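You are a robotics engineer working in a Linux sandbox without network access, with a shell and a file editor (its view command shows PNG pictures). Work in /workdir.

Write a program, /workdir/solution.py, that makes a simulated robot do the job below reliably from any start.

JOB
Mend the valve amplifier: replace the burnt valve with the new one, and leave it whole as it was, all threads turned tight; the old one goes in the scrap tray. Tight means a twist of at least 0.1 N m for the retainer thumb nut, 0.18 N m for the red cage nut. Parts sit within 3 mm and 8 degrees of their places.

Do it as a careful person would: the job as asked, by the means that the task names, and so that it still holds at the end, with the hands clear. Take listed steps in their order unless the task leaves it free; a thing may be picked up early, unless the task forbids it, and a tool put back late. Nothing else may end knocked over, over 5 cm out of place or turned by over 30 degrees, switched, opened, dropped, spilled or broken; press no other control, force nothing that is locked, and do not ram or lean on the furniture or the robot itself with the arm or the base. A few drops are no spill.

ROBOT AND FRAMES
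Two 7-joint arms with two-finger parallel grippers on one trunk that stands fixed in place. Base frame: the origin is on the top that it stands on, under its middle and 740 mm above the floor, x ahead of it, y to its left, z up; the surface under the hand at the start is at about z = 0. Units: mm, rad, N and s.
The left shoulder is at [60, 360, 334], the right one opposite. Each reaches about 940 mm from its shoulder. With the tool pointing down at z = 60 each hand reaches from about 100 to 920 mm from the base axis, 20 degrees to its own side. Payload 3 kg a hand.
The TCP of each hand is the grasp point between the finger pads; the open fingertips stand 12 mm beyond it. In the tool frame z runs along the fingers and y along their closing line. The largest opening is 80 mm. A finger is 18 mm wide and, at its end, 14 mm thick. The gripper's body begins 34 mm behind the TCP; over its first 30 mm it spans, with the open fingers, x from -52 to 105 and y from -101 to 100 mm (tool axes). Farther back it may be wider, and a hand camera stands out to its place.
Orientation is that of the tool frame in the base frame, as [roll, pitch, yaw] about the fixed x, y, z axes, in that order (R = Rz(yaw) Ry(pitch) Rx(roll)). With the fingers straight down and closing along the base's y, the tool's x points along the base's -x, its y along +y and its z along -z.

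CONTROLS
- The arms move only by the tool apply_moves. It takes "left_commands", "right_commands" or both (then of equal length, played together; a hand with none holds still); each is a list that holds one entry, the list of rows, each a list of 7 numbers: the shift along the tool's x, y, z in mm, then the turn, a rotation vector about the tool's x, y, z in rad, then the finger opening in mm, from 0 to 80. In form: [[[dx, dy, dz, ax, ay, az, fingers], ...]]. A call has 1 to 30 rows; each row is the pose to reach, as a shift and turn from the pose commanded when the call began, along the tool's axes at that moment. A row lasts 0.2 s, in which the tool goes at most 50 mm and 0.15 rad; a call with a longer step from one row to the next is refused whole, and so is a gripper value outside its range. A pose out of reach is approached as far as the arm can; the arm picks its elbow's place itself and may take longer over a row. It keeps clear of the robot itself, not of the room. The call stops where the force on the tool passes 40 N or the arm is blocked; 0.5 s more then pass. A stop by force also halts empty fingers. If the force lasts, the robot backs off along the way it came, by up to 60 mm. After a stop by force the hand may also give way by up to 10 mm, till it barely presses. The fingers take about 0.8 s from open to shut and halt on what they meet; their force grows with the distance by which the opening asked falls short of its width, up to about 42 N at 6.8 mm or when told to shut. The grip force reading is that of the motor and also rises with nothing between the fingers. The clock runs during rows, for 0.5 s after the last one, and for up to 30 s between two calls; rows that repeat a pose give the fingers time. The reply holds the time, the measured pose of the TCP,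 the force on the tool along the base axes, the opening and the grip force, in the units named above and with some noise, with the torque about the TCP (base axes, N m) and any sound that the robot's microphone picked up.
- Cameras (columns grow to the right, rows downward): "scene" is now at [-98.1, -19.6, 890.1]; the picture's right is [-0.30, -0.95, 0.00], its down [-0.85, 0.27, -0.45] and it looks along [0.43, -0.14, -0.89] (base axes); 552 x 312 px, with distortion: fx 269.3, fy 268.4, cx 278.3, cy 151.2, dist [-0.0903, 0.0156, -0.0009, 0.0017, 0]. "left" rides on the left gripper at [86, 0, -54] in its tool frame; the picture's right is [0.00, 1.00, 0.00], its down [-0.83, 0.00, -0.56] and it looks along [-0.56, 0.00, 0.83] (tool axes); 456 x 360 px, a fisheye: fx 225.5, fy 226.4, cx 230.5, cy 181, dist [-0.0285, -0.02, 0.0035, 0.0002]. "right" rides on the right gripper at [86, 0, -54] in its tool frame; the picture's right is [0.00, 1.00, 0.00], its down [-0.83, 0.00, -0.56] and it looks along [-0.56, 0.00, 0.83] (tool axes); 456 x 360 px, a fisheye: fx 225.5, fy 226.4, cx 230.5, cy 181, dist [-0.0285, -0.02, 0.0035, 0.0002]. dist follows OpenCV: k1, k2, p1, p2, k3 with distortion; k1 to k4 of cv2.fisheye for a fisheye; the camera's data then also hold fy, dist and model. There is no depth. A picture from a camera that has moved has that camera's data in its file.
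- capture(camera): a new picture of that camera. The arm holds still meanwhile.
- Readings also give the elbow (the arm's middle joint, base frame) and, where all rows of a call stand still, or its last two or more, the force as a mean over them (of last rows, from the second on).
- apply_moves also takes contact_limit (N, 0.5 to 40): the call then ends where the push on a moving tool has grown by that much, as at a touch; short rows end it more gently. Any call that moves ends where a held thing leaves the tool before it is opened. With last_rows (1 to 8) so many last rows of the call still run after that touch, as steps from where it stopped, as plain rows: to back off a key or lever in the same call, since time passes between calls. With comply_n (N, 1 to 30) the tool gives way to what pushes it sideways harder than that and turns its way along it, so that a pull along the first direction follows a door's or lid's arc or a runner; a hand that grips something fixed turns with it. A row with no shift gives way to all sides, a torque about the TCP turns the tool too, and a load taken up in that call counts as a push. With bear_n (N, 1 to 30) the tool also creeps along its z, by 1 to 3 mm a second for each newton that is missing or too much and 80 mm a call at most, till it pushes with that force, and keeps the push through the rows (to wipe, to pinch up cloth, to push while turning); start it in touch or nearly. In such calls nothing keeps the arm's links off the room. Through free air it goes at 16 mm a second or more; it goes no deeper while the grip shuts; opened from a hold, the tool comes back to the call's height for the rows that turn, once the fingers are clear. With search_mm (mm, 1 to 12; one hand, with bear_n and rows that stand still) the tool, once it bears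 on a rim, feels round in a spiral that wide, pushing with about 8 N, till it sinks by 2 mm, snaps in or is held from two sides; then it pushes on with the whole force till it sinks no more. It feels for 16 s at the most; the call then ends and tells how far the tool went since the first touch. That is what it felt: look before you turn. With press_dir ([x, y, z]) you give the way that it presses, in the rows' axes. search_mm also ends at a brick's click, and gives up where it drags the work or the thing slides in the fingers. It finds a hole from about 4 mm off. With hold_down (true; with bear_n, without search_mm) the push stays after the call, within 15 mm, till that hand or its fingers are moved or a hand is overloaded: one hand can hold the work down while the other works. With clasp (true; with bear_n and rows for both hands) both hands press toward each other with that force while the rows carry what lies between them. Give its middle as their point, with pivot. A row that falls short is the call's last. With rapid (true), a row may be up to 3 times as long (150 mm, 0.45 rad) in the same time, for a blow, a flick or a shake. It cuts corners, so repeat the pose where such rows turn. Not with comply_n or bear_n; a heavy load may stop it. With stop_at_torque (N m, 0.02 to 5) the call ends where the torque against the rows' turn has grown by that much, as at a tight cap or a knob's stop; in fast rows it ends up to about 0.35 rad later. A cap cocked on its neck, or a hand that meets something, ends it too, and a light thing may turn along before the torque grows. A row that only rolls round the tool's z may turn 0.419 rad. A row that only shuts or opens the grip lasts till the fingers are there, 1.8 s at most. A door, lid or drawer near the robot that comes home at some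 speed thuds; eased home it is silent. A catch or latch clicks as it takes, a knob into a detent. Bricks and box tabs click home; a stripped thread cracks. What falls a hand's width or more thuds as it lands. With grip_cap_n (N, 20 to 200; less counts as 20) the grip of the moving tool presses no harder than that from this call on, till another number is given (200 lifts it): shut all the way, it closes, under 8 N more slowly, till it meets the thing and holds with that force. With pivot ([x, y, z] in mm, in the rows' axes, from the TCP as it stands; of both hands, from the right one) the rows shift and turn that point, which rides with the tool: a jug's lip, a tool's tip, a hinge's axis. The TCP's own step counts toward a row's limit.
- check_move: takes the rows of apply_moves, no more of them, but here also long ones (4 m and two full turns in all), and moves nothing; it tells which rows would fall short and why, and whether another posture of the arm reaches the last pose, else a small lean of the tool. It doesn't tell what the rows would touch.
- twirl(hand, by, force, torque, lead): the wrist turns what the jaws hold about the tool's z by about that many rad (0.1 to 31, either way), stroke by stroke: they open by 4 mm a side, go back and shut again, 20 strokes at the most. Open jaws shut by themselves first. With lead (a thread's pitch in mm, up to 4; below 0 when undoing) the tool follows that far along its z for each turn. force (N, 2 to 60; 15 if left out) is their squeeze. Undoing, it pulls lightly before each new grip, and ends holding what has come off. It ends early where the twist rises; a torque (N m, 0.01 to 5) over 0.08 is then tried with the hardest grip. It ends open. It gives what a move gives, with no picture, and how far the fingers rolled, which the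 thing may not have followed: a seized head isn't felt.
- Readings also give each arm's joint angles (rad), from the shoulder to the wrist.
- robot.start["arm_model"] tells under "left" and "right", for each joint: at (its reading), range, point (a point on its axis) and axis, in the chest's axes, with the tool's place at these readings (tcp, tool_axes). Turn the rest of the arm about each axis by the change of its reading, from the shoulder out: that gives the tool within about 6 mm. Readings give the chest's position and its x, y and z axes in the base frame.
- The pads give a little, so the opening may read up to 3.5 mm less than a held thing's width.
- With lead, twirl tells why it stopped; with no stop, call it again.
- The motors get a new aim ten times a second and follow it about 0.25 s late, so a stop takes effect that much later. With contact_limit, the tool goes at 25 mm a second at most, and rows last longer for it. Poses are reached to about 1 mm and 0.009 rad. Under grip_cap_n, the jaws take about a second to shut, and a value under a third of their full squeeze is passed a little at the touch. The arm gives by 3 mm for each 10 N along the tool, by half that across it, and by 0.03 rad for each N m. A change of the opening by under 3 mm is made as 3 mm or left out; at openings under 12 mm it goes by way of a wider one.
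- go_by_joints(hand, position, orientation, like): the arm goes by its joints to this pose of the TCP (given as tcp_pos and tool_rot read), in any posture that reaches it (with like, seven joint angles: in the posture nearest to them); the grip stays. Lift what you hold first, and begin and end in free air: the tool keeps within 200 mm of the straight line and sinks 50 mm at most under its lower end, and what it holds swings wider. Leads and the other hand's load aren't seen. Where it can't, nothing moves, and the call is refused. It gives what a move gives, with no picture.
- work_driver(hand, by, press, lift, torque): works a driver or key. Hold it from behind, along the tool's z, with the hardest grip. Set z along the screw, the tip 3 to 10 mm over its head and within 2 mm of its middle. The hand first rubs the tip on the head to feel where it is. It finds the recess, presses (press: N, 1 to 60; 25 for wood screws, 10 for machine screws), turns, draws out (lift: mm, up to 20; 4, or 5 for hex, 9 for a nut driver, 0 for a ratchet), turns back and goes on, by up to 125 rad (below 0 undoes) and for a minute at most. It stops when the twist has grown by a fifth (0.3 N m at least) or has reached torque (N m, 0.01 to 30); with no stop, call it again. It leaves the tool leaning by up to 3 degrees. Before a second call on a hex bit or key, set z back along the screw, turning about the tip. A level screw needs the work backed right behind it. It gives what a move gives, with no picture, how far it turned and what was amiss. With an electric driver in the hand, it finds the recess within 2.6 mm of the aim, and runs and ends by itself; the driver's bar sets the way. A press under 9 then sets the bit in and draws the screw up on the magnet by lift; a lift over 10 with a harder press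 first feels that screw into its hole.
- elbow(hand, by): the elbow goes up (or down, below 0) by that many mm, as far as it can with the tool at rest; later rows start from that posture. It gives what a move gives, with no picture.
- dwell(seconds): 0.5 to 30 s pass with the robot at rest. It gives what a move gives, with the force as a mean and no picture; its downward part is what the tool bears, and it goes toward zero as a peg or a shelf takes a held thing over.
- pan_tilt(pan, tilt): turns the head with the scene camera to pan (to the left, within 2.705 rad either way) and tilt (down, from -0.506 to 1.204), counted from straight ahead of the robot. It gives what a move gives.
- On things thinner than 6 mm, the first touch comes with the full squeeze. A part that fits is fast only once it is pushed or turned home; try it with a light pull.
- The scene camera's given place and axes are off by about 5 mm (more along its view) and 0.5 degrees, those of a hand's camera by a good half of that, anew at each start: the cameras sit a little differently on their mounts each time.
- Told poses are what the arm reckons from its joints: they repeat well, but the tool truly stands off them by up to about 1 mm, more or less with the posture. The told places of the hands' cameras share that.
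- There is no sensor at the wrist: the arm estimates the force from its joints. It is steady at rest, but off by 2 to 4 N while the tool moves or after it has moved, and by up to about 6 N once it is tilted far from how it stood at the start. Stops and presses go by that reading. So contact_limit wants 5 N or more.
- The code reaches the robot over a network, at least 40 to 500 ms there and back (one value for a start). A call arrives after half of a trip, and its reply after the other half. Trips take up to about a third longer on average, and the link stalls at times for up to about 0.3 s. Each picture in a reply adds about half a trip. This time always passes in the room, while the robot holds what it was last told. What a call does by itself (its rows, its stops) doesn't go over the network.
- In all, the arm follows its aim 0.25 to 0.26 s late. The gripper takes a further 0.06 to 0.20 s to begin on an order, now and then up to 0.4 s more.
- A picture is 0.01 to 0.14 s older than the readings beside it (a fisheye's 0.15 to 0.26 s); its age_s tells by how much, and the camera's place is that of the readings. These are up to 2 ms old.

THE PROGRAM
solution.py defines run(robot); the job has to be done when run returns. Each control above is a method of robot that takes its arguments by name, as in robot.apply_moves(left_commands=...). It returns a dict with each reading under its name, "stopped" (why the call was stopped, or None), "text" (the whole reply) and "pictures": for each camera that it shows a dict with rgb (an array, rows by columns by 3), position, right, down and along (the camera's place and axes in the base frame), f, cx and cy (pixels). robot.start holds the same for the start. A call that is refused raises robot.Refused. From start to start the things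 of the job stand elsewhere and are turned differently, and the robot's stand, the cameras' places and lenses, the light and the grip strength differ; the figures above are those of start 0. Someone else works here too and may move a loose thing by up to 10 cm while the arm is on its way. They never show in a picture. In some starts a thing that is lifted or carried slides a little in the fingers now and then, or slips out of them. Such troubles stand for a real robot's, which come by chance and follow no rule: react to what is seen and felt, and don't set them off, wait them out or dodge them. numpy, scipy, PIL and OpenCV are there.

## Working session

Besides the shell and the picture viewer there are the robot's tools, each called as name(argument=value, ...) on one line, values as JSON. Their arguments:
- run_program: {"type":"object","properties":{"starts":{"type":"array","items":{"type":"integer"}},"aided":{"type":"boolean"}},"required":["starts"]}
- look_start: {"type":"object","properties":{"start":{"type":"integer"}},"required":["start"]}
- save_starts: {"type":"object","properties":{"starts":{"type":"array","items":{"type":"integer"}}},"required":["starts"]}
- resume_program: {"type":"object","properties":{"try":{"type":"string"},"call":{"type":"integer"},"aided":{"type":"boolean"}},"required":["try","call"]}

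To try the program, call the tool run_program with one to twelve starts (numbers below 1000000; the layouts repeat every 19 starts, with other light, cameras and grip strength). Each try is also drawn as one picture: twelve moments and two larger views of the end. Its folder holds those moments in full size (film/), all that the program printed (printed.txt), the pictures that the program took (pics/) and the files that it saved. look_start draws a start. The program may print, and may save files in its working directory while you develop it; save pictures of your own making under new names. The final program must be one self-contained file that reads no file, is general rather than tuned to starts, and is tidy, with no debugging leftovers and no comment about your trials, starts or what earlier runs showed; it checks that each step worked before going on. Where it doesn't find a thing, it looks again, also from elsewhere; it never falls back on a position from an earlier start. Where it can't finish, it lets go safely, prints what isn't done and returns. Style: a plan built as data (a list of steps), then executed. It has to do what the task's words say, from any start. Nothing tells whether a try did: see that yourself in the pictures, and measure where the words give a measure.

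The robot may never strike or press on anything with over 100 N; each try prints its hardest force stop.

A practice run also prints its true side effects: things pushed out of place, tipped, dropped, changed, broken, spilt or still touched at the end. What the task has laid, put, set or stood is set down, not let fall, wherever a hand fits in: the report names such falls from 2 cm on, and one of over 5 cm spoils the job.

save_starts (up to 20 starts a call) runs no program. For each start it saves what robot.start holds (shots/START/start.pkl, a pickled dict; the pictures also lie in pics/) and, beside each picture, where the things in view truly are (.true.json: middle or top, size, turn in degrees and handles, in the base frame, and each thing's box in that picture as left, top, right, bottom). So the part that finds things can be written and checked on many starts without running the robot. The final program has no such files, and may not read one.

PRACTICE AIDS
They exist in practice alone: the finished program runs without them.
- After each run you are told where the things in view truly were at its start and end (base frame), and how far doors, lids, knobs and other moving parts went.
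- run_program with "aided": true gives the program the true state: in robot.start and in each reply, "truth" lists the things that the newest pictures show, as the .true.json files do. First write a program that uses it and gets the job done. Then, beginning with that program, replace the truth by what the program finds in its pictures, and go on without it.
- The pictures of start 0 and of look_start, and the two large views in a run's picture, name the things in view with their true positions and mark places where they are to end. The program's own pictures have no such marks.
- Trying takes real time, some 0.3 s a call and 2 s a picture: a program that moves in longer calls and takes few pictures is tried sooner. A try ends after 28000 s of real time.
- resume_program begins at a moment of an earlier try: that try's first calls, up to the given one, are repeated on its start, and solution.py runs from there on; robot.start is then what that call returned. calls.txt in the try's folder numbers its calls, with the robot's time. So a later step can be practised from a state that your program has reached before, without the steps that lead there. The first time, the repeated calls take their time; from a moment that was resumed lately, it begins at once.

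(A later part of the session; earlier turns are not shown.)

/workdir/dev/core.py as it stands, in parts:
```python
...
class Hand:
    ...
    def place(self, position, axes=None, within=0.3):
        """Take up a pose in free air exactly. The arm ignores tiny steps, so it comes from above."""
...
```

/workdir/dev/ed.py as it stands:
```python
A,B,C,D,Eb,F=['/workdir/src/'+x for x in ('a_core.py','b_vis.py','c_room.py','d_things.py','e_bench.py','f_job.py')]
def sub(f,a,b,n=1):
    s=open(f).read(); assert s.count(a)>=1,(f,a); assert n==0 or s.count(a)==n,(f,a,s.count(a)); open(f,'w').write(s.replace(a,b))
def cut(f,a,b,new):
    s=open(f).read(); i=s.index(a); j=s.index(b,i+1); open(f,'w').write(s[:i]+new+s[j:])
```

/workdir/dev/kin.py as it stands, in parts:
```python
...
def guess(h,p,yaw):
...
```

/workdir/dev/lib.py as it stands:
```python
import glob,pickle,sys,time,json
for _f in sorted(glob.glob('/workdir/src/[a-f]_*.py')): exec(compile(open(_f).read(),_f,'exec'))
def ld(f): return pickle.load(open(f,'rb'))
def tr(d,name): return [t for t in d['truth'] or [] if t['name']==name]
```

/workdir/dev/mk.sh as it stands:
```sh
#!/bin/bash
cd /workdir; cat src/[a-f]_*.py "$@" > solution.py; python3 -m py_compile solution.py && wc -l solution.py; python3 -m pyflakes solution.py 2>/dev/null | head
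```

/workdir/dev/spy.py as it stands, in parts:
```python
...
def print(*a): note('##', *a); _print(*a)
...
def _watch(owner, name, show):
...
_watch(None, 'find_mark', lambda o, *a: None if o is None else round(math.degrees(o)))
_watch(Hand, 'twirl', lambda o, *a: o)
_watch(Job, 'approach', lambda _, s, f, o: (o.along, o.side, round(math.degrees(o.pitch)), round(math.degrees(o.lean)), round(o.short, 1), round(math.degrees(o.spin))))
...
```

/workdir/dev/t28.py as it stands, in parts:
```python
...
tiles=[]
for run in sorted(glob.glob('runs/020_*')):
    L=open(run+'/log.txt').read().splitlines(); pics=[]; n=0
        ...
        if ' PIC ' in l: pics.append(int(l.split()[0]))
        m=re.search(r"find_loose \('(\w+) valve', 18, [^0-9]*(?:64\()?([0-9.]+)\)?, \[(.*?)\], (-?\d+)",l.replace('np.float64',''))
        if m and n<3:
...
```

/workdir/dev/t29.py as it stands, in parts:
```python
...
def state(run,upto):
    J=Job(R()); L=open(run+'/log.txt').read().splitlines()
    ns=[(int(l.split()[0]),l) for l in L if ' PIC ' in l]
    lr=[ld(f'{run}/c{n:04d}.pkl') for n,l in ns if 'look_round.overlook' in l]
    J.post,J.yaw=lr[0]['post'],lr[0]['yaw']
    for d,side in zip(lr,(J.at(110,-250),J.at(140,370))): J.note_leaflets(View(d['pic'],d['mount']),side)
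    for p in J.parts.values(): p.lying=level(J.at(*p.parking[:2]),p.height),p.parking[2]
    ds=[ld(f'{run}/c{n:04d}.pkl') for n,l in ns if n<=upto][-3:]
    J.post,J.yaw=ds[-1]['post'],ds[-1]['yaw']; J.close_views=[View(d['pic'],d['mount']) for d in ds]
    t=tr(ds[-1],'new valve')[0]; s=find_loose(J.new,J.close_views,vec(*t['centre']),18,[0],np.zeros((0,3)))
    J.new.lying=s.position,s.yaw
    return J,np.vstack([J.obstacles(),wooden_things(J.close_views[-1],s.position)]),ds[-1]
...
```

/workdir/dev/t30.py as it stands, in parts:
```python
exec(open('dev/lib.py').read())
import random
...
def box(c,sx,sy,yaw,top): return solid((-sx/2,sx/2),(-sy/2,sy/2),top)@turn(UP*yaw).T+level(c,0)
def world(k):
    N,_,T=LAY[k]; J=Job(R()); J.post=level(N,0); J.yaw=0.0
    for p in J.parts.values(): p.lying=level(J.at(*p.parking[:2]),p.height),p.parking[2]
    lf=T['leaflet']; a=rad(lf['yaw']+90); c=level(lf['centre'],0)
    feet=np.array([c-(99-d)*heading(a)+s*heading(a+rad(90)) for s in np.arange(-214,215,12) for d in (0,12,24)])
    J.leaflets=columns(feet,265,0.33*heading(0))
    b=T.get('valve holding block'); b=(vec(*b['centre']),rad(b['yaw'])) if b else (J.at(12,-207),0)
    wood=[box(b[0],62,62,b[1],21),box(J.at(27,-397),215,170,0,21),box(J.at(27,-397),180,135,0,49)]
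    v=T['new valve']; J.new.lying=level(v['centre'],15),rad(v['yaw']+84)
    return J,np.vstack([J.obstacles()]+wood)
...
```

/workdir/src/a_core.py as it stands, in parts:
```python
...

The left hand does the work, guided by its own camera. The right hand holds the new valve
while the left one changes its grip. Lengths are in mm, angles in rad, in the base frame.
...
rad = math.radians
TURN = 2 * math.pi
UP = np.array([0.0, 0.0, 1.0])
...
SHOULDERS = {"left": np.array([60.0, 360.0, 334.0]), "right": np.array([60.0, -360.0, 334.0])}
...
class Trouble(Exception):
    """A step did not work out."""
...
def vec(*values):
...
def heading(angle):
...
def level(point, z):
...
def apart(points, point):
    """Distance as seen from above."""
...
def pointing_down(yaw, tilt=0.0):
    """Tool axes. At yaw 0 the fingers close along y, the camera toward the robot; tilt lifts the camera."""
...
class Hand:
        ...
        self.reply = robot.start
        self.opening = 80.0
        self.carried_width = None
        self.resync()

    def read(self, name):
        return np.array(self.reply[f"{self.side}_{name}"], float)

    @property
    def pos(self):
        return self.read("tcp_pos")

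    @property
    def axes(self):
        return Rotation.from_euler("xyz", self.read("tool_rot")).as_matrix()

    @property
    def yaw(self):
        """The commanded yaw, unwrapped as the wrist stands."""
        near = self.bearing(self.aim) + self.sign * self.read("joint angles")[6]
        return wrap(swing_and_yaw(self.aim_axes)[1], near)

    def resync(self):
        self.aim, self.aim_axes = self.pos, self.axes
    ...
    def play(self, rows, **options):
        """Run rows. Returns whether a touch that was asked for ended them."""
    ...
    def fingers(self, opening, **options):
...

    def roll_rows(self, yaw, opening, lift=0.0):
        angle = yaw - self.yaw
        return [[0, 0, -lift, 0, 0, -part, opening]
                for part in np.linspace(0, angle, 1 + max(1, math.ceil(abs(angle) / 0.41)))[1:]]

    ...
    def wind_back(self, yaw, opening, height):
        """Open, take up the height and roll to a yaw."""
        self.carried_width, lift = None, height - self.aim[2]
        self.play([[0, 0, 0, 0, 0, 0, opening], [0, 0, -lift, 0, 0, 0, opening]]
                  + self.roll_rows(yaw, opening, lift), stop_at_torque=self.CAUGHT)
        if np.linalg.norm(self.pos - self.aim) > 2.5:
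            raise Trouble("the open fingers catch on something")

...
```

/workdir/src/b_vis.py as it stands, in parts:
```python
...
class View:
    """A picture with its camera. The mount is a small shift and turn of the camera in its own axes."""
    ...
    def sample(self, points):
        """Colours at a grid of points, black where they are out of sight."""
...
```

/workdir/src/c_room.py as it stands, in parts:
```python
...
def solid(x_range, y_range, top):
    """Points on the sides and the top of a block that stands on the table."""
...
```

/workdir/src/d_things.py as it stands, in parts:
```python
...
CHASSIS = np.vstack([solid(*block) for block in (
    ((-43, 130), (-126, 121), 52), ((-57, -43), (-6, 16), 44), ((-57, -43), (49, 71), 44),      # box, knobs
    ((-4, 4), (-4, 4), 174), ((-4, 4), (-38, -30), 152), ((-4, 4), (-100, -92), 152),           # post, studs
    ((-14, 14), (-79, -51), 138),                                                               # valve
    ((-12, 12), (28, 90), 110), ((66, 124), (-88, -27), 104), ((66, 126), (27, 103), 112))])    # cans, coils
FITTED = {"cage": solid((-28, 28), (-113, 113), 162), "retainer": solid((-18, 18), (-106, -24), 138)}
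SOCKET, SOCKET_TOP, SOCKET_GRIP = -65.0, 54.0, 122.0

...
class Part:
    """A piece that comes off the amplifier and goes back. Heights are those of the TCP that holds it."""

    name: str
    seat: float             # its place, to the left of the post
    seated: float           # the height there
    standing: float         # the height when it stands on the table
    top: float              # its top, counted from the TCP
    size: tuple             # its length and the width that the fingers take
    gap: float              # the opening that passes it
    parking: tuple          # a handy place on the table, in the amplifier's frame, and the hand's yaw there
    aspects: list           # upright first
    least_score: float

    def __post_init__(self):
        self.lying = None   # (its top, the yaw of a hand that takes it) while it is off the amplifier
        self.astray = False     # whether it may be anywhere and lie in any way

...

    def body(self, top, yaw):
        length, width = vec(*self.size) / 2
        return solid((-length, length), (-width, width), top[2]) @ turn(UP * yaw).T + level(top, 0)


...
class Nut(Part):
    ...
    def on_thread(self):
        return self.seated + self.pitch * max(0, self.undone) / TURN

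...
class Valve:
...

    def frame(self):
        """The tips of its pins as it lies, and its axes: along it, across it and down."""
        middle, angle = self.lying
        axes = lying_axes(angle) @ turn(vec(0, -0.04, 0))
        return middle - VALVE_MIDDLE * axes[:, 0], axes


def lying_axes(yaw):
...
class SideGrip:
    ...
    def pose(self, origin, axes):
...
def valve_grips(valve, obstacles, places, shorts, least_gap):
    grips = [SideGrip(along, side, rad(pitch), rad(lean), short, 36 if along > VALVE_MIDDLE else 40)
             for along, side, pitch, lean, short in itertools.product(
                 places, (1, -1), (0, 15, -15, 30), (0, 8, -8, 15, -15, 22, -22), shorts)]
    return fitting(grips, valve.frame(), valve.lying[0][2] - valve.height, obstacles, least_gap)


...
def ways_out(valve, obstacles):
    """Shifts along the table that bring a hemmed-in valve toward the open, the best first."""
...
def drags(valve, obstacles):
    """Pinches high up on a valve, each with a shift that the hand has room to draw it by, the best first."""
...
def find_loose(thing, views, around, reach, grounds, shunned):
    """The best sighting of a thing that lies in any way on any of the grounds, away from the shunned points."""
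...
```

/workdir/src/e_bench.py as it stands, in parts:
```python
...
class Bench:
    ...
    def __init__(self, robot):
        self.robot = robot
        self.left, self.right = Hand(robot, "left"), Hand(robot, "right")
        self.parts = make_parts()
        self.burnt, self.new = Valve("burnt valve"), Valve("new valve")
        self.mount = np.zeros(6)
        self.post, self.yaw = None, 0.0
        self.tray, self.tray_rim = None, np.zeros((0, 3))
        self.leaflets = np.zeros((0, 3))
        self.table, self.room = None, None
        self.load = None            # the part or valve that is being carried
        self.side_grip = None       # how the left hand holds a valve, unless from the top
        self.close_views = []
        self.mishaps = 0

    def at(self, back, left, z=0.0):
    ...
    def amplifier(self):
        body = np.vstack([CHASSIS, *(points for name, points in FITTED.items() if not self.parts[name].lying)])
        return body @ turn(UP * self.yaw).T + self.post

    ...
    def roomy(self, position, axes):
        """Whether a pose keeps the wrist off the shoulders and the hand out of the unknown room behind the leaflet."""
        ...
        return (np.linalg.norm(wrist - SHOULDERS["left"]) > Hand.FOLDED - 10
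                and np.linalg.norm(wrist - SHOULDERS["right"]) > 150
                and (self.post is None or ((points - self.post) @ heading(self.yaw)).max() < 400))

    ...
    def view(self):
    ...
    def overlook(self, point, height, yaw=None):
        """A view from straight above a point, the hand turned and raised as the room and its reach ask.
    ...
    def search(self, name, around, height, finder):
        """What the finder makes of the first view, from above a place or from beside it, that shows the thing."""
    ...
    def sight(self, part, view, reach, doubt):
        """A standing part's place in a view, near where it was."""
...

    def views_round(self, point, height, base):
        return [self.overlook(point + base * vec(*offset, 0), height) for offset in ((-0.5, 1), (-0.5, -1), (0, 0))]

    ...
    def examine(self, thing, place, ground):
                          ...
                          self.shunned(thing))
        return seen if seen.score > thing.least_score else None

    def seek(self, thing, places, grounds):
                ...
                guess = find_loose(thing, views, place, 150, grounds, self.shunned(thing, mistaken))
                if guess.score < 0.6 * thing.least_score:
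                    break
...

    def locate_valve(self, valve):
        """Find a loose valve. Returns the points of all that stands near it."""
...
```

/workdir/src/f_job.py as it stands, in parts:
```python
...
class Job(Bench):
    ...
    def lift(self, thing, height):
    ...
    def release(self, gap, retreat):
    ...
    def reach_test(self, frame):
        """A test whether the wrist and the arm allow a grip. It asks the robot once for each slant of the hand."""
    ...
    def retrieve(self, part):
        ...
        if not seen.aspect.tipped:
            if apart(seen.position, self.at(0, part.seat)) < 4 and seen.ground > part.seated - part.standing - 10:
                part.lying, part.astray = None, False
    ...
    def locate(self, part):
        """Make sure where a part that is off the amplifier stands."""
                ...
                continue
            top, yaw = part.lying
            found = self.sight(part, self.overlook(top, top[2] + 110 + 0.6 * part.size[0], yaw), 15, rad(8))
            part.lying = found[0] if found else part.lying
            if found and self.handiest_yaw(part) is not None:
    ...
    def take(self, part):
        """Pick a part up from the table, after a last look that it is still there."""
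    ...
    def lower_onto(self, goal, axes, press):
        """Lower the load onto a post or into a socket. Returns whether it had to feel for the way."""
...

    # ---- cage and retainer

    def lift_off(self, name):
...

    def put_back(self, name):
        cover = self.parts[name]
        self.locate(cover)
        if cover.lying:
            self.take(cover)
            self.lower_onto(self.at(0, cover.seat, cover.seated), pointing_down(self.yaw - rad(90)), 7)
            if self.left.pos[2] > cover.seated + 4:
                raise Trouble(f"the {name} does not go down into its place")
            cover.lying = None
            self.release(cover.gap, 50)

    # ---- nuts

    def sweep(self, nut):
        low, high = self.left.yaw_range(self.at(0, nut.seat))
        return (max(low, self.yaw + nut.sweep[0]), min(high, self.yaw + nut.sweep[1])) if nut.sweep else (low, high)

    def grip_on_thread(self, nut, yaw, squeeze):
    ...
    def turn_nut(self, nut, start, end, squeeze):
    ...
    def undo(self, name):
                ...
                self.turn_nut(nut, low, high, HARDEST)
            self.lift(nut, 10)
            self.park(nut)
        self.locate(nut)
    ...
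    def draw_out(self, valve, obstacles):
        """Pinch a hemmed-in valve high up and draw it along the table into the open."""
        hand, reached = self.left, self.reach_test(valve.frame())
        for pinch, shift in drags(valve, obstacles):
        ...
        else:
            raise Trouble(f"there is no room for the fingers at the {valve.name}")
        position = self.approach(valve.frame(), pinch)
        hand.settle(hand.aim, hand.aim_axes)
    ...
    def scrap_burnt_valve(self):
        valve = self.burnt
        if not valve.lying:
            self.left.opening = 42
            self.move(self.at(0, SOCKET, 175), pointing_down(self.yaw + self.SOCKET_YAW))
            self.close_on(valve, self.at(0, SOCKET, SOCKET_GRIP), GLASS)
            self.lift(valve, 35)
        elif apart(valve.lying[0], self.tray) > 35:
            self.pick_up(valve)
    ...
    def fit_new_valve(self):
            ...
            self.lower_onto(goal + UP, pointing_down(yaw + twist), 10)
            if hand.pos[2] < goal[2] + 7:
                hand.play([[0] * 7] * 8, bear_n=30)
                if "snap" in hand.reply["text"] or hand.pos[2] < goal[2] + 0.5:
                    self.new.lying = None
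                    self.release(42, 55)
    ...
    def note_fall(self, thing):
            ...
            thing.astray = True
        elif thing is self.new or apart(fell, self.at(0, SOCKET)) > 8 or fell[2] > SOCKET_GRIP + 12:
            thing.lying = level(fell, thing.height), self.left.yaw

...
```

```bash
cd /workdir; cat > dev/t31.py <<'EOF'
exec(open('dev/lib.py').read())
import re
def meas(V,c,yaw):
    a,b=np.meshgrid(np.arange(-40,-31,1.0),np.arange(-10,10.1,0.8)); g=np.log(V.sample(c+a[...,None]*heading(yaw)+b[...,None]*heading(yaw+rad(90))).mean(-1)+20)
    p=g.mean(1); r=p-np.polyval(np.polyfit(b[:,0],p,1),b[:,0])
    a,b=np.meshgrid(np.arange(-27,-9,2.0),np.arange(-10,10.1,2)); base=np.median(np.log(V.sample(c+a[...,None]*heading(yaw)+b[...,None]*heading(yaw+rad(90))).mean(-1)+20))
    return r.std(),p.max()-base
T=[];F=[]
for run in sorted(glob.glob('runs/01[4-8]_*')+glob.glob('runs/020_*')):
    L=open(run+'/log.txt').read().splitlines(); pics=[]; k=0
    for l in L:
        if ' PIC ' in l:
            pics.append(int(l.split()[0]))
            if 'locate_valve' in l and 'fit_new' in l and k<3:
                d=ld(f'{run}/c{pics[-1]:04d}.pkl'); t=tr(d,'new valve'); V=View(d['pic'],d['mount'])
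                if t and V.eye[2]<300 and apart(V.eye,vec(*t[0]['centre']))<60:
                    s=find_loose(Valve('v'),[V],vec(*t[0]['centre']),6,[0],np.zeros((0,3))); k+=1
                    T.append((run[5:],round(s.score,2),*np.round(meas(V,s.position,s.yaw),2)))
        m=re.search(r"find_loose \('(\w+) valve', 18, [^0-9]*(?:64\()?([0-9.]+)\)?, \[(.*?)\], (-?\d+)",l.replace('np.float64',''))
        if m:
            c=vec(*eval(m[3])); ds=[ld(f'{run}/c{n:04d}.pkl') for n in pics[-3:]]; t=tr(ds[-1],m[1]+' valve')
            if m[1]=='burnt' or not t or apart(vec(*t[0]['centre']),c)>8: print(run[5:],m[1],m[2],np.round(np.median([meas(View(d['pic'],d['mount']),c,rad(int(m[4]))) for d in ds],0),2))
A=np.array([t[1:] for t in T],float); print(len(T)); print(np.percentile(A,[0,5,25,50,100],axis=0).round(2))
EOF
python3 dev/t31.py
```

```text
020_start21 burnt 0.45 [0.22 0.91]
020_start23 burnt 0.47 [0.18 0.87]
020_start23 new 0.21 [0.04 0.04]
020_start23 new 0.43 [0.02 0.05]
020_start23 new 0.32 [0.15 0.64]
020_start23 new 0.35 [0.1  0.58]
020_start23 new 0.37 [0.03 0.18]
020_start23 new 0.19 [0.02 0.01]
020_start23 new 0.25 [0.31 0.03]
020_start23 new 0.25 [ 0.26 -0.01]
020_start25 burnt 0.45 [0.26 1.03]
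020_start27 burnt 0.43 [0.33 1.09]
020_start28 burnt 0.47 [0.29 0.84]
020_start30 burnt 0.47 [0.34 0.89]
020_start32 burnt 0.5 [0.33 0.86]
020_start32 new 0.18 [0.28 0.07]
020_start32 new 0.2 [0.27 0.06]
020_start37 burnt 0.4 [0.4  0.79]
54
[[0.28 0.06 0.41]
 [0.33 0.22 0.49]
 [0.47 0.34 0.93]
 [0.51 0.4  1.07]
 [0.63 0.64 1.5 ]]
```

```bash
cd /workdir; cat > /tmp/e.py <<'EOF'
exec(open('dev/ed.py').read())
# what is fitted
sub(D,'''    ((-14, 14), (-79, -51), 138),                                                               # valve
''','')
sub(D,'''FITTED = {"cage": solid((-28, 28), (-113, 113), 162), "retainer": solid((-18, 18), (-106, -24), 138)}
''','''FITTED = {"cage": solid((-28, 28), (-113, 113), 162), "retainer": solid((-18, 18), (-106, -24), 138),
          "burnt valve": solid((-14, 14), (-79, -51), 138), "new valve": solid((-14, 14), (-79, -51), 138)}
''')
sub(Eb,'''        body = np.vstack([CHASSIS, *(points for name, points in FITTED.items() if not self.parts[name].lying)])
''','''        things = self.parts["cage"], self.parts["retainer"], self.burnt, self.new
        body = np.vstack([CHASSIS, *(FITTED[thing.name] for thing in things if thing.fitted)])
''')
sub(D,'''    @property
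    def height(self):
        return self.standing + self.top
''','''    @property
    def fitted(self):
        return not self.lying

    @property
    def height(self):
        return self.standing + self.top
''')
sub(D,'''    name: str
    lying: tuple = None     # (its middle, the heading from pins to top) while it is loose

    size, height, least_score = (85, 32), 15.0, 0.36''','''    name: str
    fitted: bool
    lying: tuple = None     # (its middle, the heading from pins to top) once it is known to lie somewhere

    size, height, least_score = (85, 32), 15.0, 0.47''')
sub(D,'''    def frame(self):
        """The tips''','''    def telltale(self, views, seen):
        """A bonus for bright pins beside a dark base."""
        def brightness(view, start, end):
            grid = np.stack(np.meshgrid(np.arange(start, end), np.arange(-10, 10.1, 0.8), [0.0]), -1)[:, :, 0]
            return np.log(view.sample(seen.position + grid @ lying_axes(seen.yaw).T).mean(-1) + 20)

        shine = [brightness(view, -40, -31).mean(1).max() - np.median(brightness(view, -27, -9)) for view in views]
        return 0.15 * np.clip(np.median(shine), 0, 0.9)

    def frame(self):
        """The tips''')
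sub(D,'''    def body(self, top, yaw):''','''    def telltale(self, views, seen):
        return 0.0

    def body(self, top, yaw):''')
sub(Eb,'''        return seen if seen.score > thing.least_score else None''','''        return seen if seen.score + thing.telltale(self.close_views, seen) > thing.least_score else None''')
sub(Eb,'Valve("burnt valve"), Valve("new valve")','Valve("burnt valve", fitted=True), Valve("new valve", fitted=False)')
sub(Eb,'if guess.score < 0.6 * thing.least_score','if guess.score < 0.55 * thing.least_score')
sub(D,'(0, 15, -15, 30), (0, 8, -8, 15, -15, 22, -22), shorts)]','(0, 15, -15, 30), (0, 8, -8, 15, -15, 22, -22, 30, -30), shorts)]')
sub(F,'''        if not valve.lying:
            self.left.opening = 42''','''        if valve.fitted:
            self.left.opening = 42''')
sub(F,'''            self.lift(valve, 35)
''','''            valve.fitted = False
            self.lift(valve, 35)
''')
sub(F,'''        elif thing is self.new or apart(fell, self.at(0, SOCKET)) > 8 or fell[2] > SOCKET_GRIP + 12:
            thing.lying''','''        elif thing is self.burnt and apart(fell, self.at(0, SOCKET)) < 8 and fell[2] < SOCKET_GRIP + 12:
            thing.fitted = True
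        else:
            thing.lying''')
sub(F,'''            if hand.pos[2] < goal[2] + 7:
''','''            if self.is_down(goal):
''')
sub(F,'self.new.lying = None','self.new.fitted, self.new.lying = True, None')
sub(F,'''    # ---- cage and retainer
''','''    def is_down(self, goal):
        """Whether the load has gone into its place. It may have slid down a little in the fingers."""
        felt_it_sink = "sank" in (self.left.reply["stopped"] or "")
        return self.left.pos[2] < goal[2] + (12.5 if felt_it_sink else 10)

    # ---- cage and retainer
''')
cut(F,'    def put_back','    # ---- nuts','''    def put_back(self, name):
        cover = self.parts[name]
        self.locate(cover)
        if cover.lying:
            goal, yaw = self.at(0, cover.seat, cover.seated), self.yaw - rad(90)
            self.take(cover)
            self.lower_onto(goal, pointing_down(yaw), 7)
            if not self.is_down(goal):
                raise Trouble(f"the {name} does not go down into its place")
            cover.lying = goal + UP * cover.top, yaw
            self.release(cover.gap, 50)
            cover.astray = not self.glance_at(cover, 3)
            if cover.astray:
                raise Trouble(f"the {name} is not seen in its place")
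            cover.lying = None

''')
sub(F,'''            top, yaw = part.lying
            found = self.sight(part, self.overlook(top, top[2] + 110 + 0.6 * part.size[0], yaw), 15, rad(8))
''','''            found = self.glance_at(part, 15)
''')
sub(Eb,'''    def views_round(''','''    def glance_at(self, part, reach):
        top, yaw = part.lying
        return self.sight(part, self.overlook(top, top[2] + 110 + 0.6 * part.size[0], yaw), reach, rad(8))

    def views_round(''')
sub(F,'''            if apart(seen.position, self.at(0, part.seat)) < 4 and seen.ground > part.seated - part.standing - 10:''',
'''            if apart(seen.position, self.at(0, part.seat)) < 4 and -4 < seen.ground + part.standing - part.seated < 10:''')
# nuts
sub(D,'''    def __post_init__(self):
        super().__post_init__()
        self.undone''','''    THREAD = 6 * TURN

    def __post_init__(self):
        super().__post_init__()
        self.undone''')
sub(D,'return self.seated + self.pitch * max(0, self.undone) / TURN','return self.seated + self.pitch * np.clip(self.undone, 0, self.THREAD + math.pi) / TURN')
sub(F,'''            self.lift(nut, 10)
''','''            nut.undone = min(nut.undone, nut.THREAD)
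            self.lift(nut, 10)
''')
sub(A,'''        """Open, take up the height and roll to a yaw."""
        self.carried_width, lift = None, height - self.aim[2]
        self.play([[0, 0, 0, 0, 0, 0, opening], [0, 0, -lift, 0, 0, 0, opening]]
                  + self.roll_rows(yaw, opening, lift), stop_at_torque=self.CAUGHT)
''','''        """Open, take up the height, yield a little to a sideways push and roll to a yaw."""
        push = level(self.read("force"), 0)
        shift = self.aim_axes.T @ (UP * (height - self.aim[2]) + 0.07 * push * (np.linalg.norm(push) > 5))
        self.carried_width = None
        self.play([[0, 0, 0, 0, 0, 0, opening], [*shift, 0, 0, 0, opening]]
                  + self.roll_rows(yaw, opening, shift), stop_at_torque=self.CAUGHT)
''')
sub(A,'''    def roll_rows(self, yaw, opening, lift=0.0):
        angle = yaw - self.yaw
        return [[0, 0, -lift, 0, 0, -part, opening]''','''    def roll_rows(self, yaw, opening, shift=(0, 0, 0)):
        angle = yaw - self.yaw
        return [[*shift, 0, 0, -part, opening]''')
sub('dev/spy.py',"_watch(Hand, 'twirl'","_watch(Valve, 'telltale', lambda o, *a: round(o, 2))\n_watch(Hand, 'twirl'")
sub('dev/t30.py',"J.yaw=0.0\n","J.yaw=0.0; J.burnt.fitted=False\n")
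sub('dev/t30.py',"box(J.at(27,-397),215,170,0,21),box(J.at(27,-397),180,135,0,49)","box(J.at(27,-397),194,244,0,21),box(J.at(27,-397),160,210,0,49)")
EOF
python3 /tmp/e.py; OMP_NUM_THREADS=1 timeout 550 python3 dev/t30.py 0 | sed -e 's/np.float64//'; for r in runs/020_start{21,23,25,27,30,32,37,28}; do python3 - $r <<'EOF'
import sys,re
L=[l for l in open(sys.argv[1]+'/log.txt') if l[:1].isdigit()]
out=[];n=0;ups=[]
for l in L:
    w=l.split()
    if 'undo.turn_nut.roll_to' in l: n+=1; z=float(re.search(r'L \[.*, (.*?)\] yaw',l)[1])
    if 'undo.lift' in l: out.append(n); n=0
tw=[];n=0
for l in L:
    if 'tighten' in l and 'twirl' in l: n+=1
    if 'do_up.back_off' in l: tw.append(n); n=0
print(sys.argv[1][-2:],'strokes',out,'twirls',tw)
EOF
done
```

```text
0 0 OK [] (55, -1, 0, -15, (7.5)) 1
1 0 OK [((23, 1, 0, 0, 19.5), [-68, -17])] (55, -1, 0, 0, 0.0) 14
2 0 OK [((64, 1, 0, -22, 17.0), [14, 6]), ((50, 1, 0, -22, 17.0), [70, 1])] (60, 1, 0, 0, 0.0) 17
3 0 OK [] (50, 1, 0, 8, (3.6)) 1
4 0 OK [] (55, -1, -15, 0, (1.0)) 1
5 0 OK [((64, 1, 0, 15, 17.0), [-62, 33])] (55, 1, 0, 0, 0.0) 12
6 0 OK [] (55, -1, 0, 0, 0.0) 1
7 0 OK [((23, 1, -15, 15, 19.5), [18, -41])] (55, 1, 0, 0, 0.0) 12
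8 0 OK [((23, 1, 0, -8, 19.5), [-13, -43])] (55, 1, 0, 0, 0.0) 13
9 0 OK [((23, -1, 30, 8, 19.5), [18, 21]), ((50, -1, 30, 8, 17.0), [1, -15]), ((64, -1, 15, 8, 14.0), [1, -15])] (50, -1, 0, 15, (7.3)) 22
10 0 OK [] (50, 1, 0, 8, (3.6)) 1
11 0 OK [((23, 1, 0, 0, 0.0), [28, 35])] (50, 1, -15, 0, (0.8)) 12
12 0 OK [((23, 1, -15, -22, 14.0), [-44, 11])] (55, 1, 0, -8, (3.8)) 10
13 0 OK [((23, -1, 15, 8, 14.0), [-17, 42])] (50, 1, -15, 15, (8.9)) 6
14 0 OK [] (50, 1, 0, 15, (7.3)) 1
15 0 FAIL [] [41.0, -266.0] 7 6
16 0 OK [] (55, -1, 0, 0, 0.0) 1
17 0 OK [] (55, -1, 0, -8, (3.8)) 1
18 0 FAIL [] [-67.0, -210.0] 73 24
0 0
21 strokes [8, 8, 21] twirls [4, 2, 4]
23 strokes [9, 8, 20] twirls [4, 3, 1]
25 strokes [8, 10, 20] twirls [1, 4, 4]
27 strokes [8, 8, 21] twirls []
30 strokes [8, 9, 20] twirls [1, 3, 4]
32 strokes [12, 8, 20] twirls [4, 4, 1]
37 strokes [8, 8, 20] twirls []
28 strokes [8, 8, 20] twirls []
```

```bash
cd /workdir; sed -i 's/box(J.at(27,-397),194,244,0,21),box(J.at(27,-397),160,210,0,49)/box(J.at(27,-397),244,194,0,21),box(J.at(27,-397),210,160,0,49)/' dev/t30.py; OMP_NUM_THREADS=1 timeout 550 python3 dev/t30.py 0 | sed -e 's/np.float64//' | grep -v "OK \[\]"; cat > /tmp/t.py <<'EOF'
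exec(open('dev/t30.py').read().split("if __name__")[0])
J,obs=world(18); V=J.new
d=lambda g:(g.along,g.side,round(math.degrees(g.pitch)),round(math.degrees(g.lean)),round(g.short,1))
P=valve_grips(V,obs,(23,50,64),(0,10,14,17,19.5),1.5); seen=set()
for p in P:
    pos,ax=p.pose(*V.frame()); k=d(p)[1:4]
    if k not in seen and p.side==1: seen.add(k); print(d(p),round(np.linalg.norm(pos-280*ax[:,2]-SHOULDERS['right'])),end='; ')
print([np.round(s[:2]) for s in ways_out(V,obs)][:8])
EOF
python3 /tmp/t.py | sed -e 's/np.float64//g'
```

```text
1 0 OK [((23, 1, 0, -8, 19.5), [-36, -27])] (50, 1, 0, 8, (3.6)) 12
7 0 OK [((23, 1, -15, 15, 19.5), [18, -41])] (55, 1, 0, 0, 0.0) 11
8 0 OK [((23, 1, 0, -8, 19.5), [-13, -43])] (55, 1, 0, 0, 0.0) 11
9 0 OK [((23, -1, 30, 0, 19.5), [4, -45])] (65, -1, 0, 8, (4.2)) 12
11 0 OK [((23, 1, 0, 8, (2.8)), [15, 2])] (50, 1, -15, 0, np.float64(0.8)) 10
12 0 OK [((23, 1, -15, -22, 14.0), [-44, 11])] (55, 1, 0, -8, (3.8)) 9
13 0 OK [((23, -1, 15, 8, 14.0), [-17, 42])] (50, 1, -15, 15, (8.9)) 4
18 0 FAIL [] [-67.0, -210.0] 73 24
0 0
(23, 1, 0, -22, 17.0) 144; (23, 1, 0, -15, 19.5) 140; (23, 1, -15, -22, 17.0) 82; (23, 1, 0, -30, 17.0) 160; (23, 1, -15, -15, 19.5) 74; (23, 1, 0, -8, 19.5) 146; (23, 1, -15, -30, 19.5) 106; (23, 1, -15, -8, 19.5) 85; (23, 1, 0, 0, 19.5) 164; [array([-43.,  13.]), array([-45.,  -4.]), array([-35.,  29.]), array([-27.,   8.]), array([-40., -21.]), array([-54.,  45.]), array([-67.,  20.]), array([-70.,  -7.])]
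```

```bash
cd /workdir; cat > /tmp/e.py <<'EOF'
exec(open('dev/ed.py').read())
cut(F,'''        hand, reached = self.left''','''        else:
            raise Trouble(f"there is no room for the fingers at the {valve.name}")''','''        hand, (pins, axes) = self.left, valve.frame()
        reached = functools.lru_cache(None)(lambda *shift: self.reach_test((pins + shift, axes)))
        for pinch, shift in drags(valve, obstacles):
            if reached(0, 0, 0)(pinch) and reached(*shift)(pinch):
                break
''')
sub(Eb,'SHOULDERS["right"]) > 150','SHOULDERS["right"]) > 135')
EOF
python3 /tmp/e.py; dev/mk.sh dev/spy.py
```

```text
1831 solution.py
```

run_program(starts=[37,28,23,27,32,26,31,34], aided=true)

```text
start 37: the program ran to its end; ended at 641 s after 533 calls; force stops 0; side effects: none; picture: runs/022_start37/film.png
truly, at the start (base frame, mm): valve cage middle [254.0, -38.0, 107.0], turned -90.0 degrees; new valve middle [187.0, -248.0, 15.0], turned -11.0 degrees; red cage nut middle [254.0, -38.0, 170.0], turned -90.0 degrees; burnt valve middle [254.0, -103.0, 96.0], turned -90.0 degrees; scrap top [291.0, 238.0, 4.0], turned -118.0 degrees; leaflet middle [505.0, 12.0, 133.0], turned -90.0 degrees; red bar magnet middle [371.0, -383.0, 13.0], turned -90.0 degrees; blue bar magnet middle [371.0, -487.0, 13.0], turned -90.0 degrees; brass base plate middle [298.0, -435.0, 31.0], turned -90.0 degrees; leaflet middle [570.0, -660.0, 133.0], turned -90.0 degrees; valve amplifier middle [299.0, -40.0, 87.0], turned -90.0 degrees; cover board middle [281.0, -435.0, 8.0], turned -90.0 degrees
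truly, at the end (base frame, mm): valve retainer middle [522.0, 346.0, 5.0], turned -90.0 degrees; valve cage middle [490.0, 500.0, 55.0], turned 0.0 degrees; new valve middle [187.0, -248.0, 15.0], turned -11.0 degrees; retainer thumb nut middle [455.0, 345.0, 7.0], turned -46.0 degrees; retainer thumb nut middle [400.0, 346.0, 7.0], turned 158.0 degrees; red cage nut middle [384.0, 438.0, 9.0], turned -131.0 degrees; burnt valve middle [287.0, 230.0, 19.0], turned -20.0 degrees; scrap top [291.0, 238.0, 4.0], turned -118.0 degrees; valve holding block middle [238.0, -258.0, 11.0], turned -91.0 degrees; valve amplifier middle [298.0, -40.0, 87.0], turned -90.0 degrees; valve amplifier tone knob middle [203.0, -35.0, 32.0], turned to 0.0 degrees (shut 0.0, open 300.0); red bar magnet middle [371.0, -383.0, 13.0], turned -90.0 degrees; pickup cover middle [198.0, -435.0, 25.0], turned -90.0 degrees; brass base plate middle [298.0, -435.0, 31.0], turned -90.0 degrees; valve amplifier volume knob middle [203.0, 22.0, 32.0], turned to 0.0 degrees (shut 0.0, open 300.0); cover board middle [281.0, -435.0, 8.0], turned -90.0 degrees
truly, parts that move: valve amplifier tone knob turns from 0 (shut) to 300 (open) degrees: 0 at the start, 0 to 0 on the way, 0 at the end; valve amplifier volume knob turns from 0 (shut) to 300 (open) degrees: 0 at the start, 0 to 0 on the way, 0 at the end
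Mishap: there is no room for the fingers at the new valve.
Mishap: there is no room for the fingers at the new valve.
Mishap: there is no room for the fingers at the new valve.
Mishap: there is no room for the fingers at the new valve.
Not done: plug in the new valve; put the retainer back; tighten the outer thumb nut; tighten the inner thumb nut; find the thumb nuts again; put the cage back; tighten the red cage nut.

start 28: the program ran to its end; ended at 1432 s after 763 calls; force stops 0; side effects: none; picture: runs/022_start28/film.png
truly, at the start (base frame, mm): valve cage middle [304.0, 12.0, 107.0], turned -90.0 degrees; new valve middle [374.0, -185.0, 15.0], turned 168.0 degrees; red cage nut middle [304.0, 12.0, 170.0], turned -90.0 degrees; scrap top [334.0, 224.0, 4.0], turned -89.0 degrees; leaflet middle [579.0, -41.0, 133.0], turned -97.0 degrees
truly, at the end (base frame, mm): valve cage middle [303.0, 13.0, 107.0], turned -91.0 degrees; red cage nut middle [303.0, 12.0, 170.0], turned -48.0 degrees; burnt valve middle [331.0, 216.0, 19.0], turned -21.0 degrees; scrap top [334.0, 224.0, 4.0], turned -89.0 degrees; valve amplifier middle [347.0, 10.0, 87.0], turned -91.0 degrees; valve amplifier tone knob middle [252.0, 16.0, 32.0], turned to 0.0 degrees (shut 0.0, open 300.0); valve amplifier volume knob middle [253.0, 73.0, 32.0], turned to 0.0 degrees (shut 0.0, open 300.0); leaflet middle [579.0, -41.0, 133.0], turned -97.0 degrees; valve holding block middle [316.0, -195.0, 11.0], turned -90.0 degrees; scrap tray middle [334.0, 224.0, 15.0], turned -89.0 degrees; pickup cover middle [248.0, -385.0, 25.0], turned -90.0 degrees; blue bar magnet middle [421.0, -437.0, 13.0], turned -90.0 degrees; brass base plate middle [348.0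, -385.0, 31.0], turned -90.0 degrees; leaflet middle [620.0, -610.0, 133.0], turned -90.0 degrees; black coil middle [356.0, -825.0, 15.0], turned -90.0 degrees
truly, parts that move: valve amplifier tone knob turns from 0 (shut) to 300 (open) degrees: 0 at the start, 0 to 0 on the way, 0 at the end; valve amplifier volume knob turns from 0 (shut) to 300 (open) degrees: 0 at the start, 0 to 0 on the way, 0 at the end
Mishap: the left hand lost what it held.
Mishap: the left hand lost what it held.
Mishap: the left hand lost what it held.
Mishap: the left hand lost what it held.
The amplifier is mended.

start 23: the program ran to its end; ended at 1652 s after 895 calls; force stops 0; side effects: none; picture: runs/022_start23/film.png
truly, at the start (base frame, mm): valve cage middle [304.0, -38.0, 107.0], turned -90.0 degrees; new valve middle [212.0, -113.0, 15.0], turned -80.0 degrees; red cage nut middle [304.0, -38.0, 170.0], turned -90.0 degrees; burnt valve middle [304.0, -103.0, 96.0], turned -90.0 degrees; scrap top [359.0, 206.0, 4.0], turned -100.0 degrees; leaflet middle [590.0, 3.0, 133.0], turned -87.0 degrees; red bar magnet middle [421.0, -383.0, 13.0], turned -90.0 degrees; scrap tray middle [359.0, 206.0, 15.0], turned -100.0 degrees; valve amplifier middle [349.0, -40.0, 87.0], turned -90.0 degrees; blue bar magnet middle [421.0, -487.0, 13.0], turned -90.0 degrees; brass base plate middle [348.0, -435.0, 31.0], turned -90.0 degrees; valve holding block middle [316.0, -245.0, 11.0], turned -90.0 degrees; cover board middle [331.0, -435.0, 8.0], turned -90.0 degrees; leaflet middle [620.0, -660.0, 133.0], turned -90.0 degrees
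truly, at the end (base frame, mm): valve cage middle [302.0, -36.0, 107.0], turned -91.0 degrees; red cage nut middle [302.0, -36.0, 170.0], turned -38.0 degrees; burnt valve middle [354.0, 202.0, 19.0], turned -30.0 degrees; scrap top [359.0, 206.0, 4.0], turned -100.0 degrees; valve amplifier middle [347.0, -39.0, 87.0], turned -91.0 degrees; valve amplifier tone knob middle [251.0, -32.0, 32.0], turned to 0.0 degrees (shut 0.0, open 300.0); valve amplifier volume knob middle [252.0, 25.0, 32.0], turned to 0.0 degrees (shut 0.0, open 300.0); leaflet middle [590.0, 3.0, 133.0], turned -87.0 degrees; valve holding block middle [316.0, -245.0, 11.0], turned -90.0 degrees; scrap tray middle [359.0, 206.0, 15.0], turned -100.0 degrees; pickup cover middle [248.0, -435.0, 25.0], turned -90.0 degrees; brass base plate middle [348.0, -435.0, 31.0], turned -90.0 degrees; blue bar magnet middle [421.0, -487.0, 13.0], turned -90.0 degrees; cover board middle [331.0, -435.0, 8.0], turned -90.0 degrees; leaflet middle [620.0, -660.0, 133.0], turned -90.0 degrees
truly, parts that move: valve amplifier tone knob turns from 0 (shut) to 300 (open) degrees: 0 at the start, 0 to 0 on the way, 0 at the end; valve amplifier volume knob turns from 0 (shut) to 300 (open) degrees: 0 at the start, 0 to 0 on the way, 0 at the end
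Mishap: there is no room for the fingers at the new valve.
Mishap: the inner thumb nut is no longer where it stood.
The amplifier is mended.

start 27: the program ran to its end; ended at 1396 s after 692 calls; force stops 1, the hardest at 40 N; side effects: none; picture: runs/022_start27/film.png
truly, at the start (base frame, mm): valve cage middle [304.0, 62.0, 107.0], turned -90.0 degrees; new valve middle [213.0, -118.0, 15.0], turned 102.0 degrees; red cage nut middle [304.0, 62.0, 170.0], turned -90.0 degrees; burnt valve middle [304.0, -3.0, 96.0], turned -90.0 degrees; scrap top [328.0, 282.0, 4.0], turned -76.0 degrees; leaflet middle [613.0, 18.0, 133.0], turned -89.0 degrees; red bar magnet middle [421.0, -283.0, 13.0], turned -90.0 degrees; brass base plate middle [348.0, -335.0, 31.0], turned -90.0 degrees; blue bar magnet middle [421.0, -387.0, 13.0], turned -90.0 degrees; cover board middle [331.0, -335.0, 8.0], turned -90.0 degrees; valve amplifier middle [349.0, 60.0, 87.0], turned -90.0 degrees; pickup cover middle [248.0, -335.0, 25.0], turned -90.0 degrees
truly, at the end (base frame, mm): valve cage middle [303.0, 63.0, 107.0], turned -91.0 degrees; new valve middle [302.0, -2.0, 96.0], turned -107.0 degrees; red cage nut middle [303.0, 63.0, 170.0], turned -36.0 degrees; burnt valve middle [329.0, 285.0, 19.0], turned -63.0 degrees; scrap top [328.0, 282.0, 4.0], turned -76.0 degrees; valve amplifier middle [347.0, 60.0, 87.0], turned -91.0 degrees; valve amplifier tone knob middle [252.0, 66.0, 32.0], turned to 0.0 degrees (shut 0.0, open 300.0); valve amplifier volume knob middle [253.0, 123.0, 32.0], turned to 0.0 degrees (shut 0.0, open 300.0); valve holding block middle [196.0, -69.0, 11.0], turned -92.0 degrees; scrap tray middle [328.0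, 282.0, 15.0], turned -76.0 degrees; leaflet middle [613.0, 18.0, 133.0], turned -89.0 degrees; black coil middle [356.0, -775.0, 15.0], turned -90.0 degrees; pole piece board middle [336.0, -775.0, 9.0], turned -90.0 degrees; cream coil middle [414.0, -775.0, 15.0], turned -90.0 degrees; leaflet middle [620.0, -560.0, 133.0], turned -90.0 degrees
truly, parts that move: valve amplifier tone knob turns from 0 (shut) to 300 (open) degrees: 0 at the start, 0 to 0 on the way, 0 at the end; valve amplifier volume knob turns from 0 (shut) to 300 (open) degrees: 0 at the start, 0 to 0 on the way, 0 at the end
Mishap: stopped in row 1 (left hand): the force on the tool passed its limit at 40 N (the readings are from after the stop); the commanded pose is now the measured one.
The amplifier is mended.

start 32: the program ran to its end; ended at 1547 s after 706 calls; force stops 1, the hardest at 40 N; side effects: none; picture: runs/022_start32/film.png
truly, at the start (base frame, mm): valve cage middle [254.0, 112.0, 107.0], turned -90.0 degrees; new valve middle [143.0, 58.0, 15.0], turned -84.0 degrees; red cage nut middle [254.0, 112.0, 170.0], turned -90.0 degrees; burnt valve middle [254.0, 47.0, 96.0], turned -90.0 degrees; scrap top [323.0, 374.0, 4.0], turned -128.0 degrees; leaflet middle [552.0, 223.0, 133.0], turned -91.0 degrees; scrap tray middle [323.0, 374.0, 15.0], turned -128.0 degrees; valve amplifier middle [298.0, 110.0, 87.0], turned -90.0 degrees
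truly, at the end (base frame, mm): valve cage middle [253.0, 112.0, 107.0], turned -91.0 degrees; red cage nut middle [253.0, 113.0, 170.0], turned -38.0 degrees; burnt valve middle [332.0, 371.0, 19.0], turned 0.0 degrees; scrap top [323.0, 374.0, 4.0], turned -128.0 degrees; valve amplifier middle [298.0, 110.0, 87.0], turned -90.0 degrees; valve amplifier tone knob middle [202.0, 116.0, 32.0], turned to 0.0 degrees (shut 0.0, open 300.0); valve amplifier volume knob middle [203.0, 173.0, 32.0], turned to 0.0 degrees (shut 0.0, open 300.0); valve holding block middle [167.0, 3.0, 11.0], turned -114.0 degrees; leaflet middle [552.0, 223.0, 133.0], turned -91.0 degrees; black coil middle [306.0, -725.0, 15.0], turned -90.0 degrees; cream coil middle [364.0, -725.0, 15.0], turned -90.0 degrees; pole piece board middle [286.0, -725.0, 9.0], turned -90.0 degrees; scrap tray middle [323.0, 374.0, 15.0], turned -128.0 degrees; leaflet middle [570.0, -510.0, 133.0], turned -90.0 degrees
truly, parts that move: valve amplifier tone knob turns from 0 (shut) to 300 (open) degrees: 0 at the start, 0 to 0 on the way, 0 at the end; valve amplifier volume knob turns from 0 (shut) to 300 (open) degrees: 0 at the start, 0 to 0 on the way, 0 at the end
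Mishap: stopped in row 1 (left hand): the force on the tool passed its limit at 40 N (the readings are from after the stop); the commanded pose is now the measured one.
The amplifier is mended.

start 26: the program ran to its end; ended at 1041 s after 577 calls; force stops 0; side effects: none; picture: runs/022_start26/film.png
truly, at the start (base frame, mm): valve cage middle [254.0, -38.0, 107.0], turned -90.0 degrees; new valve middle [414.0, -234.0, 15.0], turned 7.0 degrees; red cage nut middle [254.0, -38.0, 170.0], turned -90.0 degrees; scrap top [232.0, 230.0, 4.0], turned -91.0 degrees; leaflet middle [561.0, 2.0, 133.0], turned -93.0 degrees; red bar magnet middle [371.0, -383.0, 13.0], turned -90.0 degrees; blue bar magnet middle [371.0, -487.0, 13.0], turned -90.0 degrees; brass base plate middle [298.0, -435.0, 31.0], turned -90.0 degrees; valve holding block middle [353.0, -245.0, 11.0], turned -99.0 degrees; cover board middle [281.0, -435.0, 8.0], turned -90.0 degrees; valve amplifier middle [299.0, -40.0, 87.0], turned -90.0 degrees
truly, at the end (base frame, mm): valve retainer middle [254.0, -104.0, 139.0], turned -91.0 degrees; valve cage middle [488.0, 502.0, 55.0], turned 0.0 degrees; new valve middle [253.0, -103.0, 96.0], turned -73.0 degrees; retainer thumb nut middle [455.0, 332.0, 7.0], turned -68.0 degrees; retainer thumb nut middle [255.0, -121.0, 144.0], turned -64.0 degrees; red cage nut middle [382.0, 437.0, 9.0], turned -103.0 degrees; burnt valve middle [228.0, 230.0, 19.0], turned -69.0 degrees; scrap top [232.0, 230.0, 4.0], turned -91.0 degrees; valve amplifier middle [298.0, -40.0, 87.0], turned -90.0 degrees; valve amplifier tone knob middle [203.0, -35.0, 32.0], turned to 0.0 degrees (shut 0.0, open 300.0); valve amplifier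 volume knob middle [203.0, 22.0, 32.0], turned to 0.0 degrees (shut 0.0, open 300.0); valve holding block middle [353.0, -245.0, 11.0], turned -99.0 degrees; leaflet middle [561.0, 2.0, 133.0], turned -93.0 degrees; blue bar magnet middle [371.0, -487.0, 13.0], turned -90.0 degrees; leaflet middle [570.0, -660.0, 133.0], turned -90.0 degrees; brass base plate middle [298.0, -435.0, 31.0], turned -90.0 degrees
truly, parts that move: valve amplifier tone knob turns from 0 (shut) to 300 (open) degrees: 0 at the start, 0 to 0 on the way, 0 at the end; valve amplifier volume knob turns from 0 (shut) to 300 (open) degrees: 0 at the start, 0 to 0 on the way, 0 at the end
Mishap: the left arm falls short.
Mishap: the left hand lost what it held.
Mishap: the outer thumb nut is not between the fingers.
Mishap: the outer thumb nut is not between the fingers.
Mishap: the open fingers catch on something.
Not done: tighten the outer thumb nut; tighten the inner thumb nut; find the thumb nuts again; put the cage back; tighten the red cage nut.

start 31: the program ran to its end; ended at 1458 s after 897 calls; force stops 0; side effects: none; picture: runs/022_start31/film.png
truly, at the start (base frame, mm): valve cage middle [304.0, 12.0, 107.0], turned -90.0 degrees; new valve middle [226.0, -14.0, 15.0], turned -8.0 degrees; red cage nut middle [304.0, 12.0, 170.0], turned -90.0 degrees; burnt valve middle [304.0, -53.0, 96.0], turned -90.0 degrees; scrap top [318.0, 279.0, 4.0], turned -102.0 degrees; leaflet middle [590.0, -46.0, 133.0], turned -84.0 degrees; red bar magnet middle [421.0, -333.0, 13.0], turned -90.0 degrees; blue bar magnet middle [421.0, -437.0, 13.0], turned -90.0 degrees; brass base plate middle [348.0, -385.0, 31.0], turned -90.0 degrees; valve holding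 block middle [316.0, -195.0, 11.0], turned -90.0 degrees
truly, at the end (base frame, mm): valve cage middle [302.0, 12.0, 107.0], turned -91.0 degrees; red cage nut middle [302.0, 12.0, 170.0], turned -118.0 degrees; burnt valve middle [312.0, 272.0, 19.0], turned -19.0 degrees; scrap top [318.0, 279.0, 4.0], turned -102.0 degrees; valve amplifier middle [347.0, 10.0, 87.0], turned -91.0 degrees; valve amplifier tone knob middle [252.0, 16.0, 32.0], turned to 0.0 degrees (shut 0.0, open 300.0); valve amplifier volume knob middle [252.0, 73.0, 32.0], turned to 0.0 degrees (shut 0.0, open 300.0); leaflet middle [590.0, -46.0, 133.0], turned -84.0 degrees; valve holding block middle [316.0, -195.0, 11.0], turned -90.0 degrees; scrap tray middle [318.0, 279.0, 15.0], turned -102.0 degrees; pickup cover middle [248.0, -385.0, 25.0], turned -90.0 degrees; blue bar magnet middle [421.0, -437.0, 13.0], turned -90.0 degrees; brass base plate middle [348.0, -385.0, 31.0], turned -90.0 degrees; leaflet middle [620.0, -610.0, 133.0], turned -90.0 degrees; black coil middle [356.0, -825.0, 15.0], turned -90.0 degrees
truly, parts that move: valve amplifier tone knob turns from 0 (shut) to 300 (open) degrees: 0 at the start, 0 to 0 on the way, 0 at the end; valve amplifier volume knob turns from 0 (shut) to 300 (open) degrees: 0 at the start, 0 to 0 on the way, 0 at the end
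The amplifier is mended.

start 34: the program ran to its end; ended at 1308 s after 638 calls; force stops 0; side effects: none; picture: runs/022_start34/film.png
truly, at the start (base frame, mm): valve cage middle [304.0, 12.0, 107.0], turned -90.0 degrees; new valve middle [345.0, -254.0, 15.0], turned -77.0 degrees; red cage nut middle [304.0, 12.0, 170.0], turned -90.0 degrees; burnt valve middle [304.0, -53.0, 96.0], turned -90.0 degrees; scrap top [335.0, 286.0, 4.0], turned -69.0 degrees; leaflet middle [580.0, -49.0, 133.0], turned -92.0 degrees; red bar magnet middle [421.0, -333.0, 13.0], turned -90.0 degrees; blue bar magnet middle [421.0, -437.0, 13.0], turned -90.0 degrees
truly, at the end (base frame, mm): valve cage middle [304.0, 11.0, 107.0], turned -90.0 degrees; red cage nut middle [303.0, 12.0, 170.0], turned -39.0 degrees; burnt valve middle [327.0, 282.0, 19.0], turned -51.0 degrees; scrap top [335.0, 286.0, 4.0], turned -69.0 degrees; valve amplifier middle [348.0, 10.0, 87.0], turned -90.0 degrees; valve amplifier tone knob middle [253.0, 15.0, 32.0], turned to 0.0 degrees (shut 0.0, open 300.0); valve amplifier volume knob middle [253.0, 72.0, 32.0], turned to 0.0 degrees (shut 0.0, open 300.0); leaflet middle [580.0, -49.0, 133.0], turned -92.0 degrees; valve holding block middle [316.0, -195.0, 11.0], turned -90.0 degrees; scrap tray middle [335.0, 286.0, 15.0], turned -69.0 degrees; pickup cover middle [248.0, -385.0, 25.0], turned -90.0 degrees; blue bar magnet middle [421.0, -437.0, 13.0], turned -90.0 degrees; brass base plate middle [348.0, -385.0, 31.0], turned -90.0 degrees; leaflet middle [620.0, -610.0, 133.0], turned -90.0 degrees; black coil middle [356.0, -825.0, 15.0], turned -90.0 degrees
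truly, parts that move: valve amplifier tone knob turns from 0 (shut) to 300 (open) degrees: 0 at the start, 0 to 0 on the way, 0 at the end; valve amplifier volume knob turns from 0 (shut) to 300 (open) degrees: 0 at the start, 0 to 0 on the way, 0 at the end
The amplifier is mended.
```

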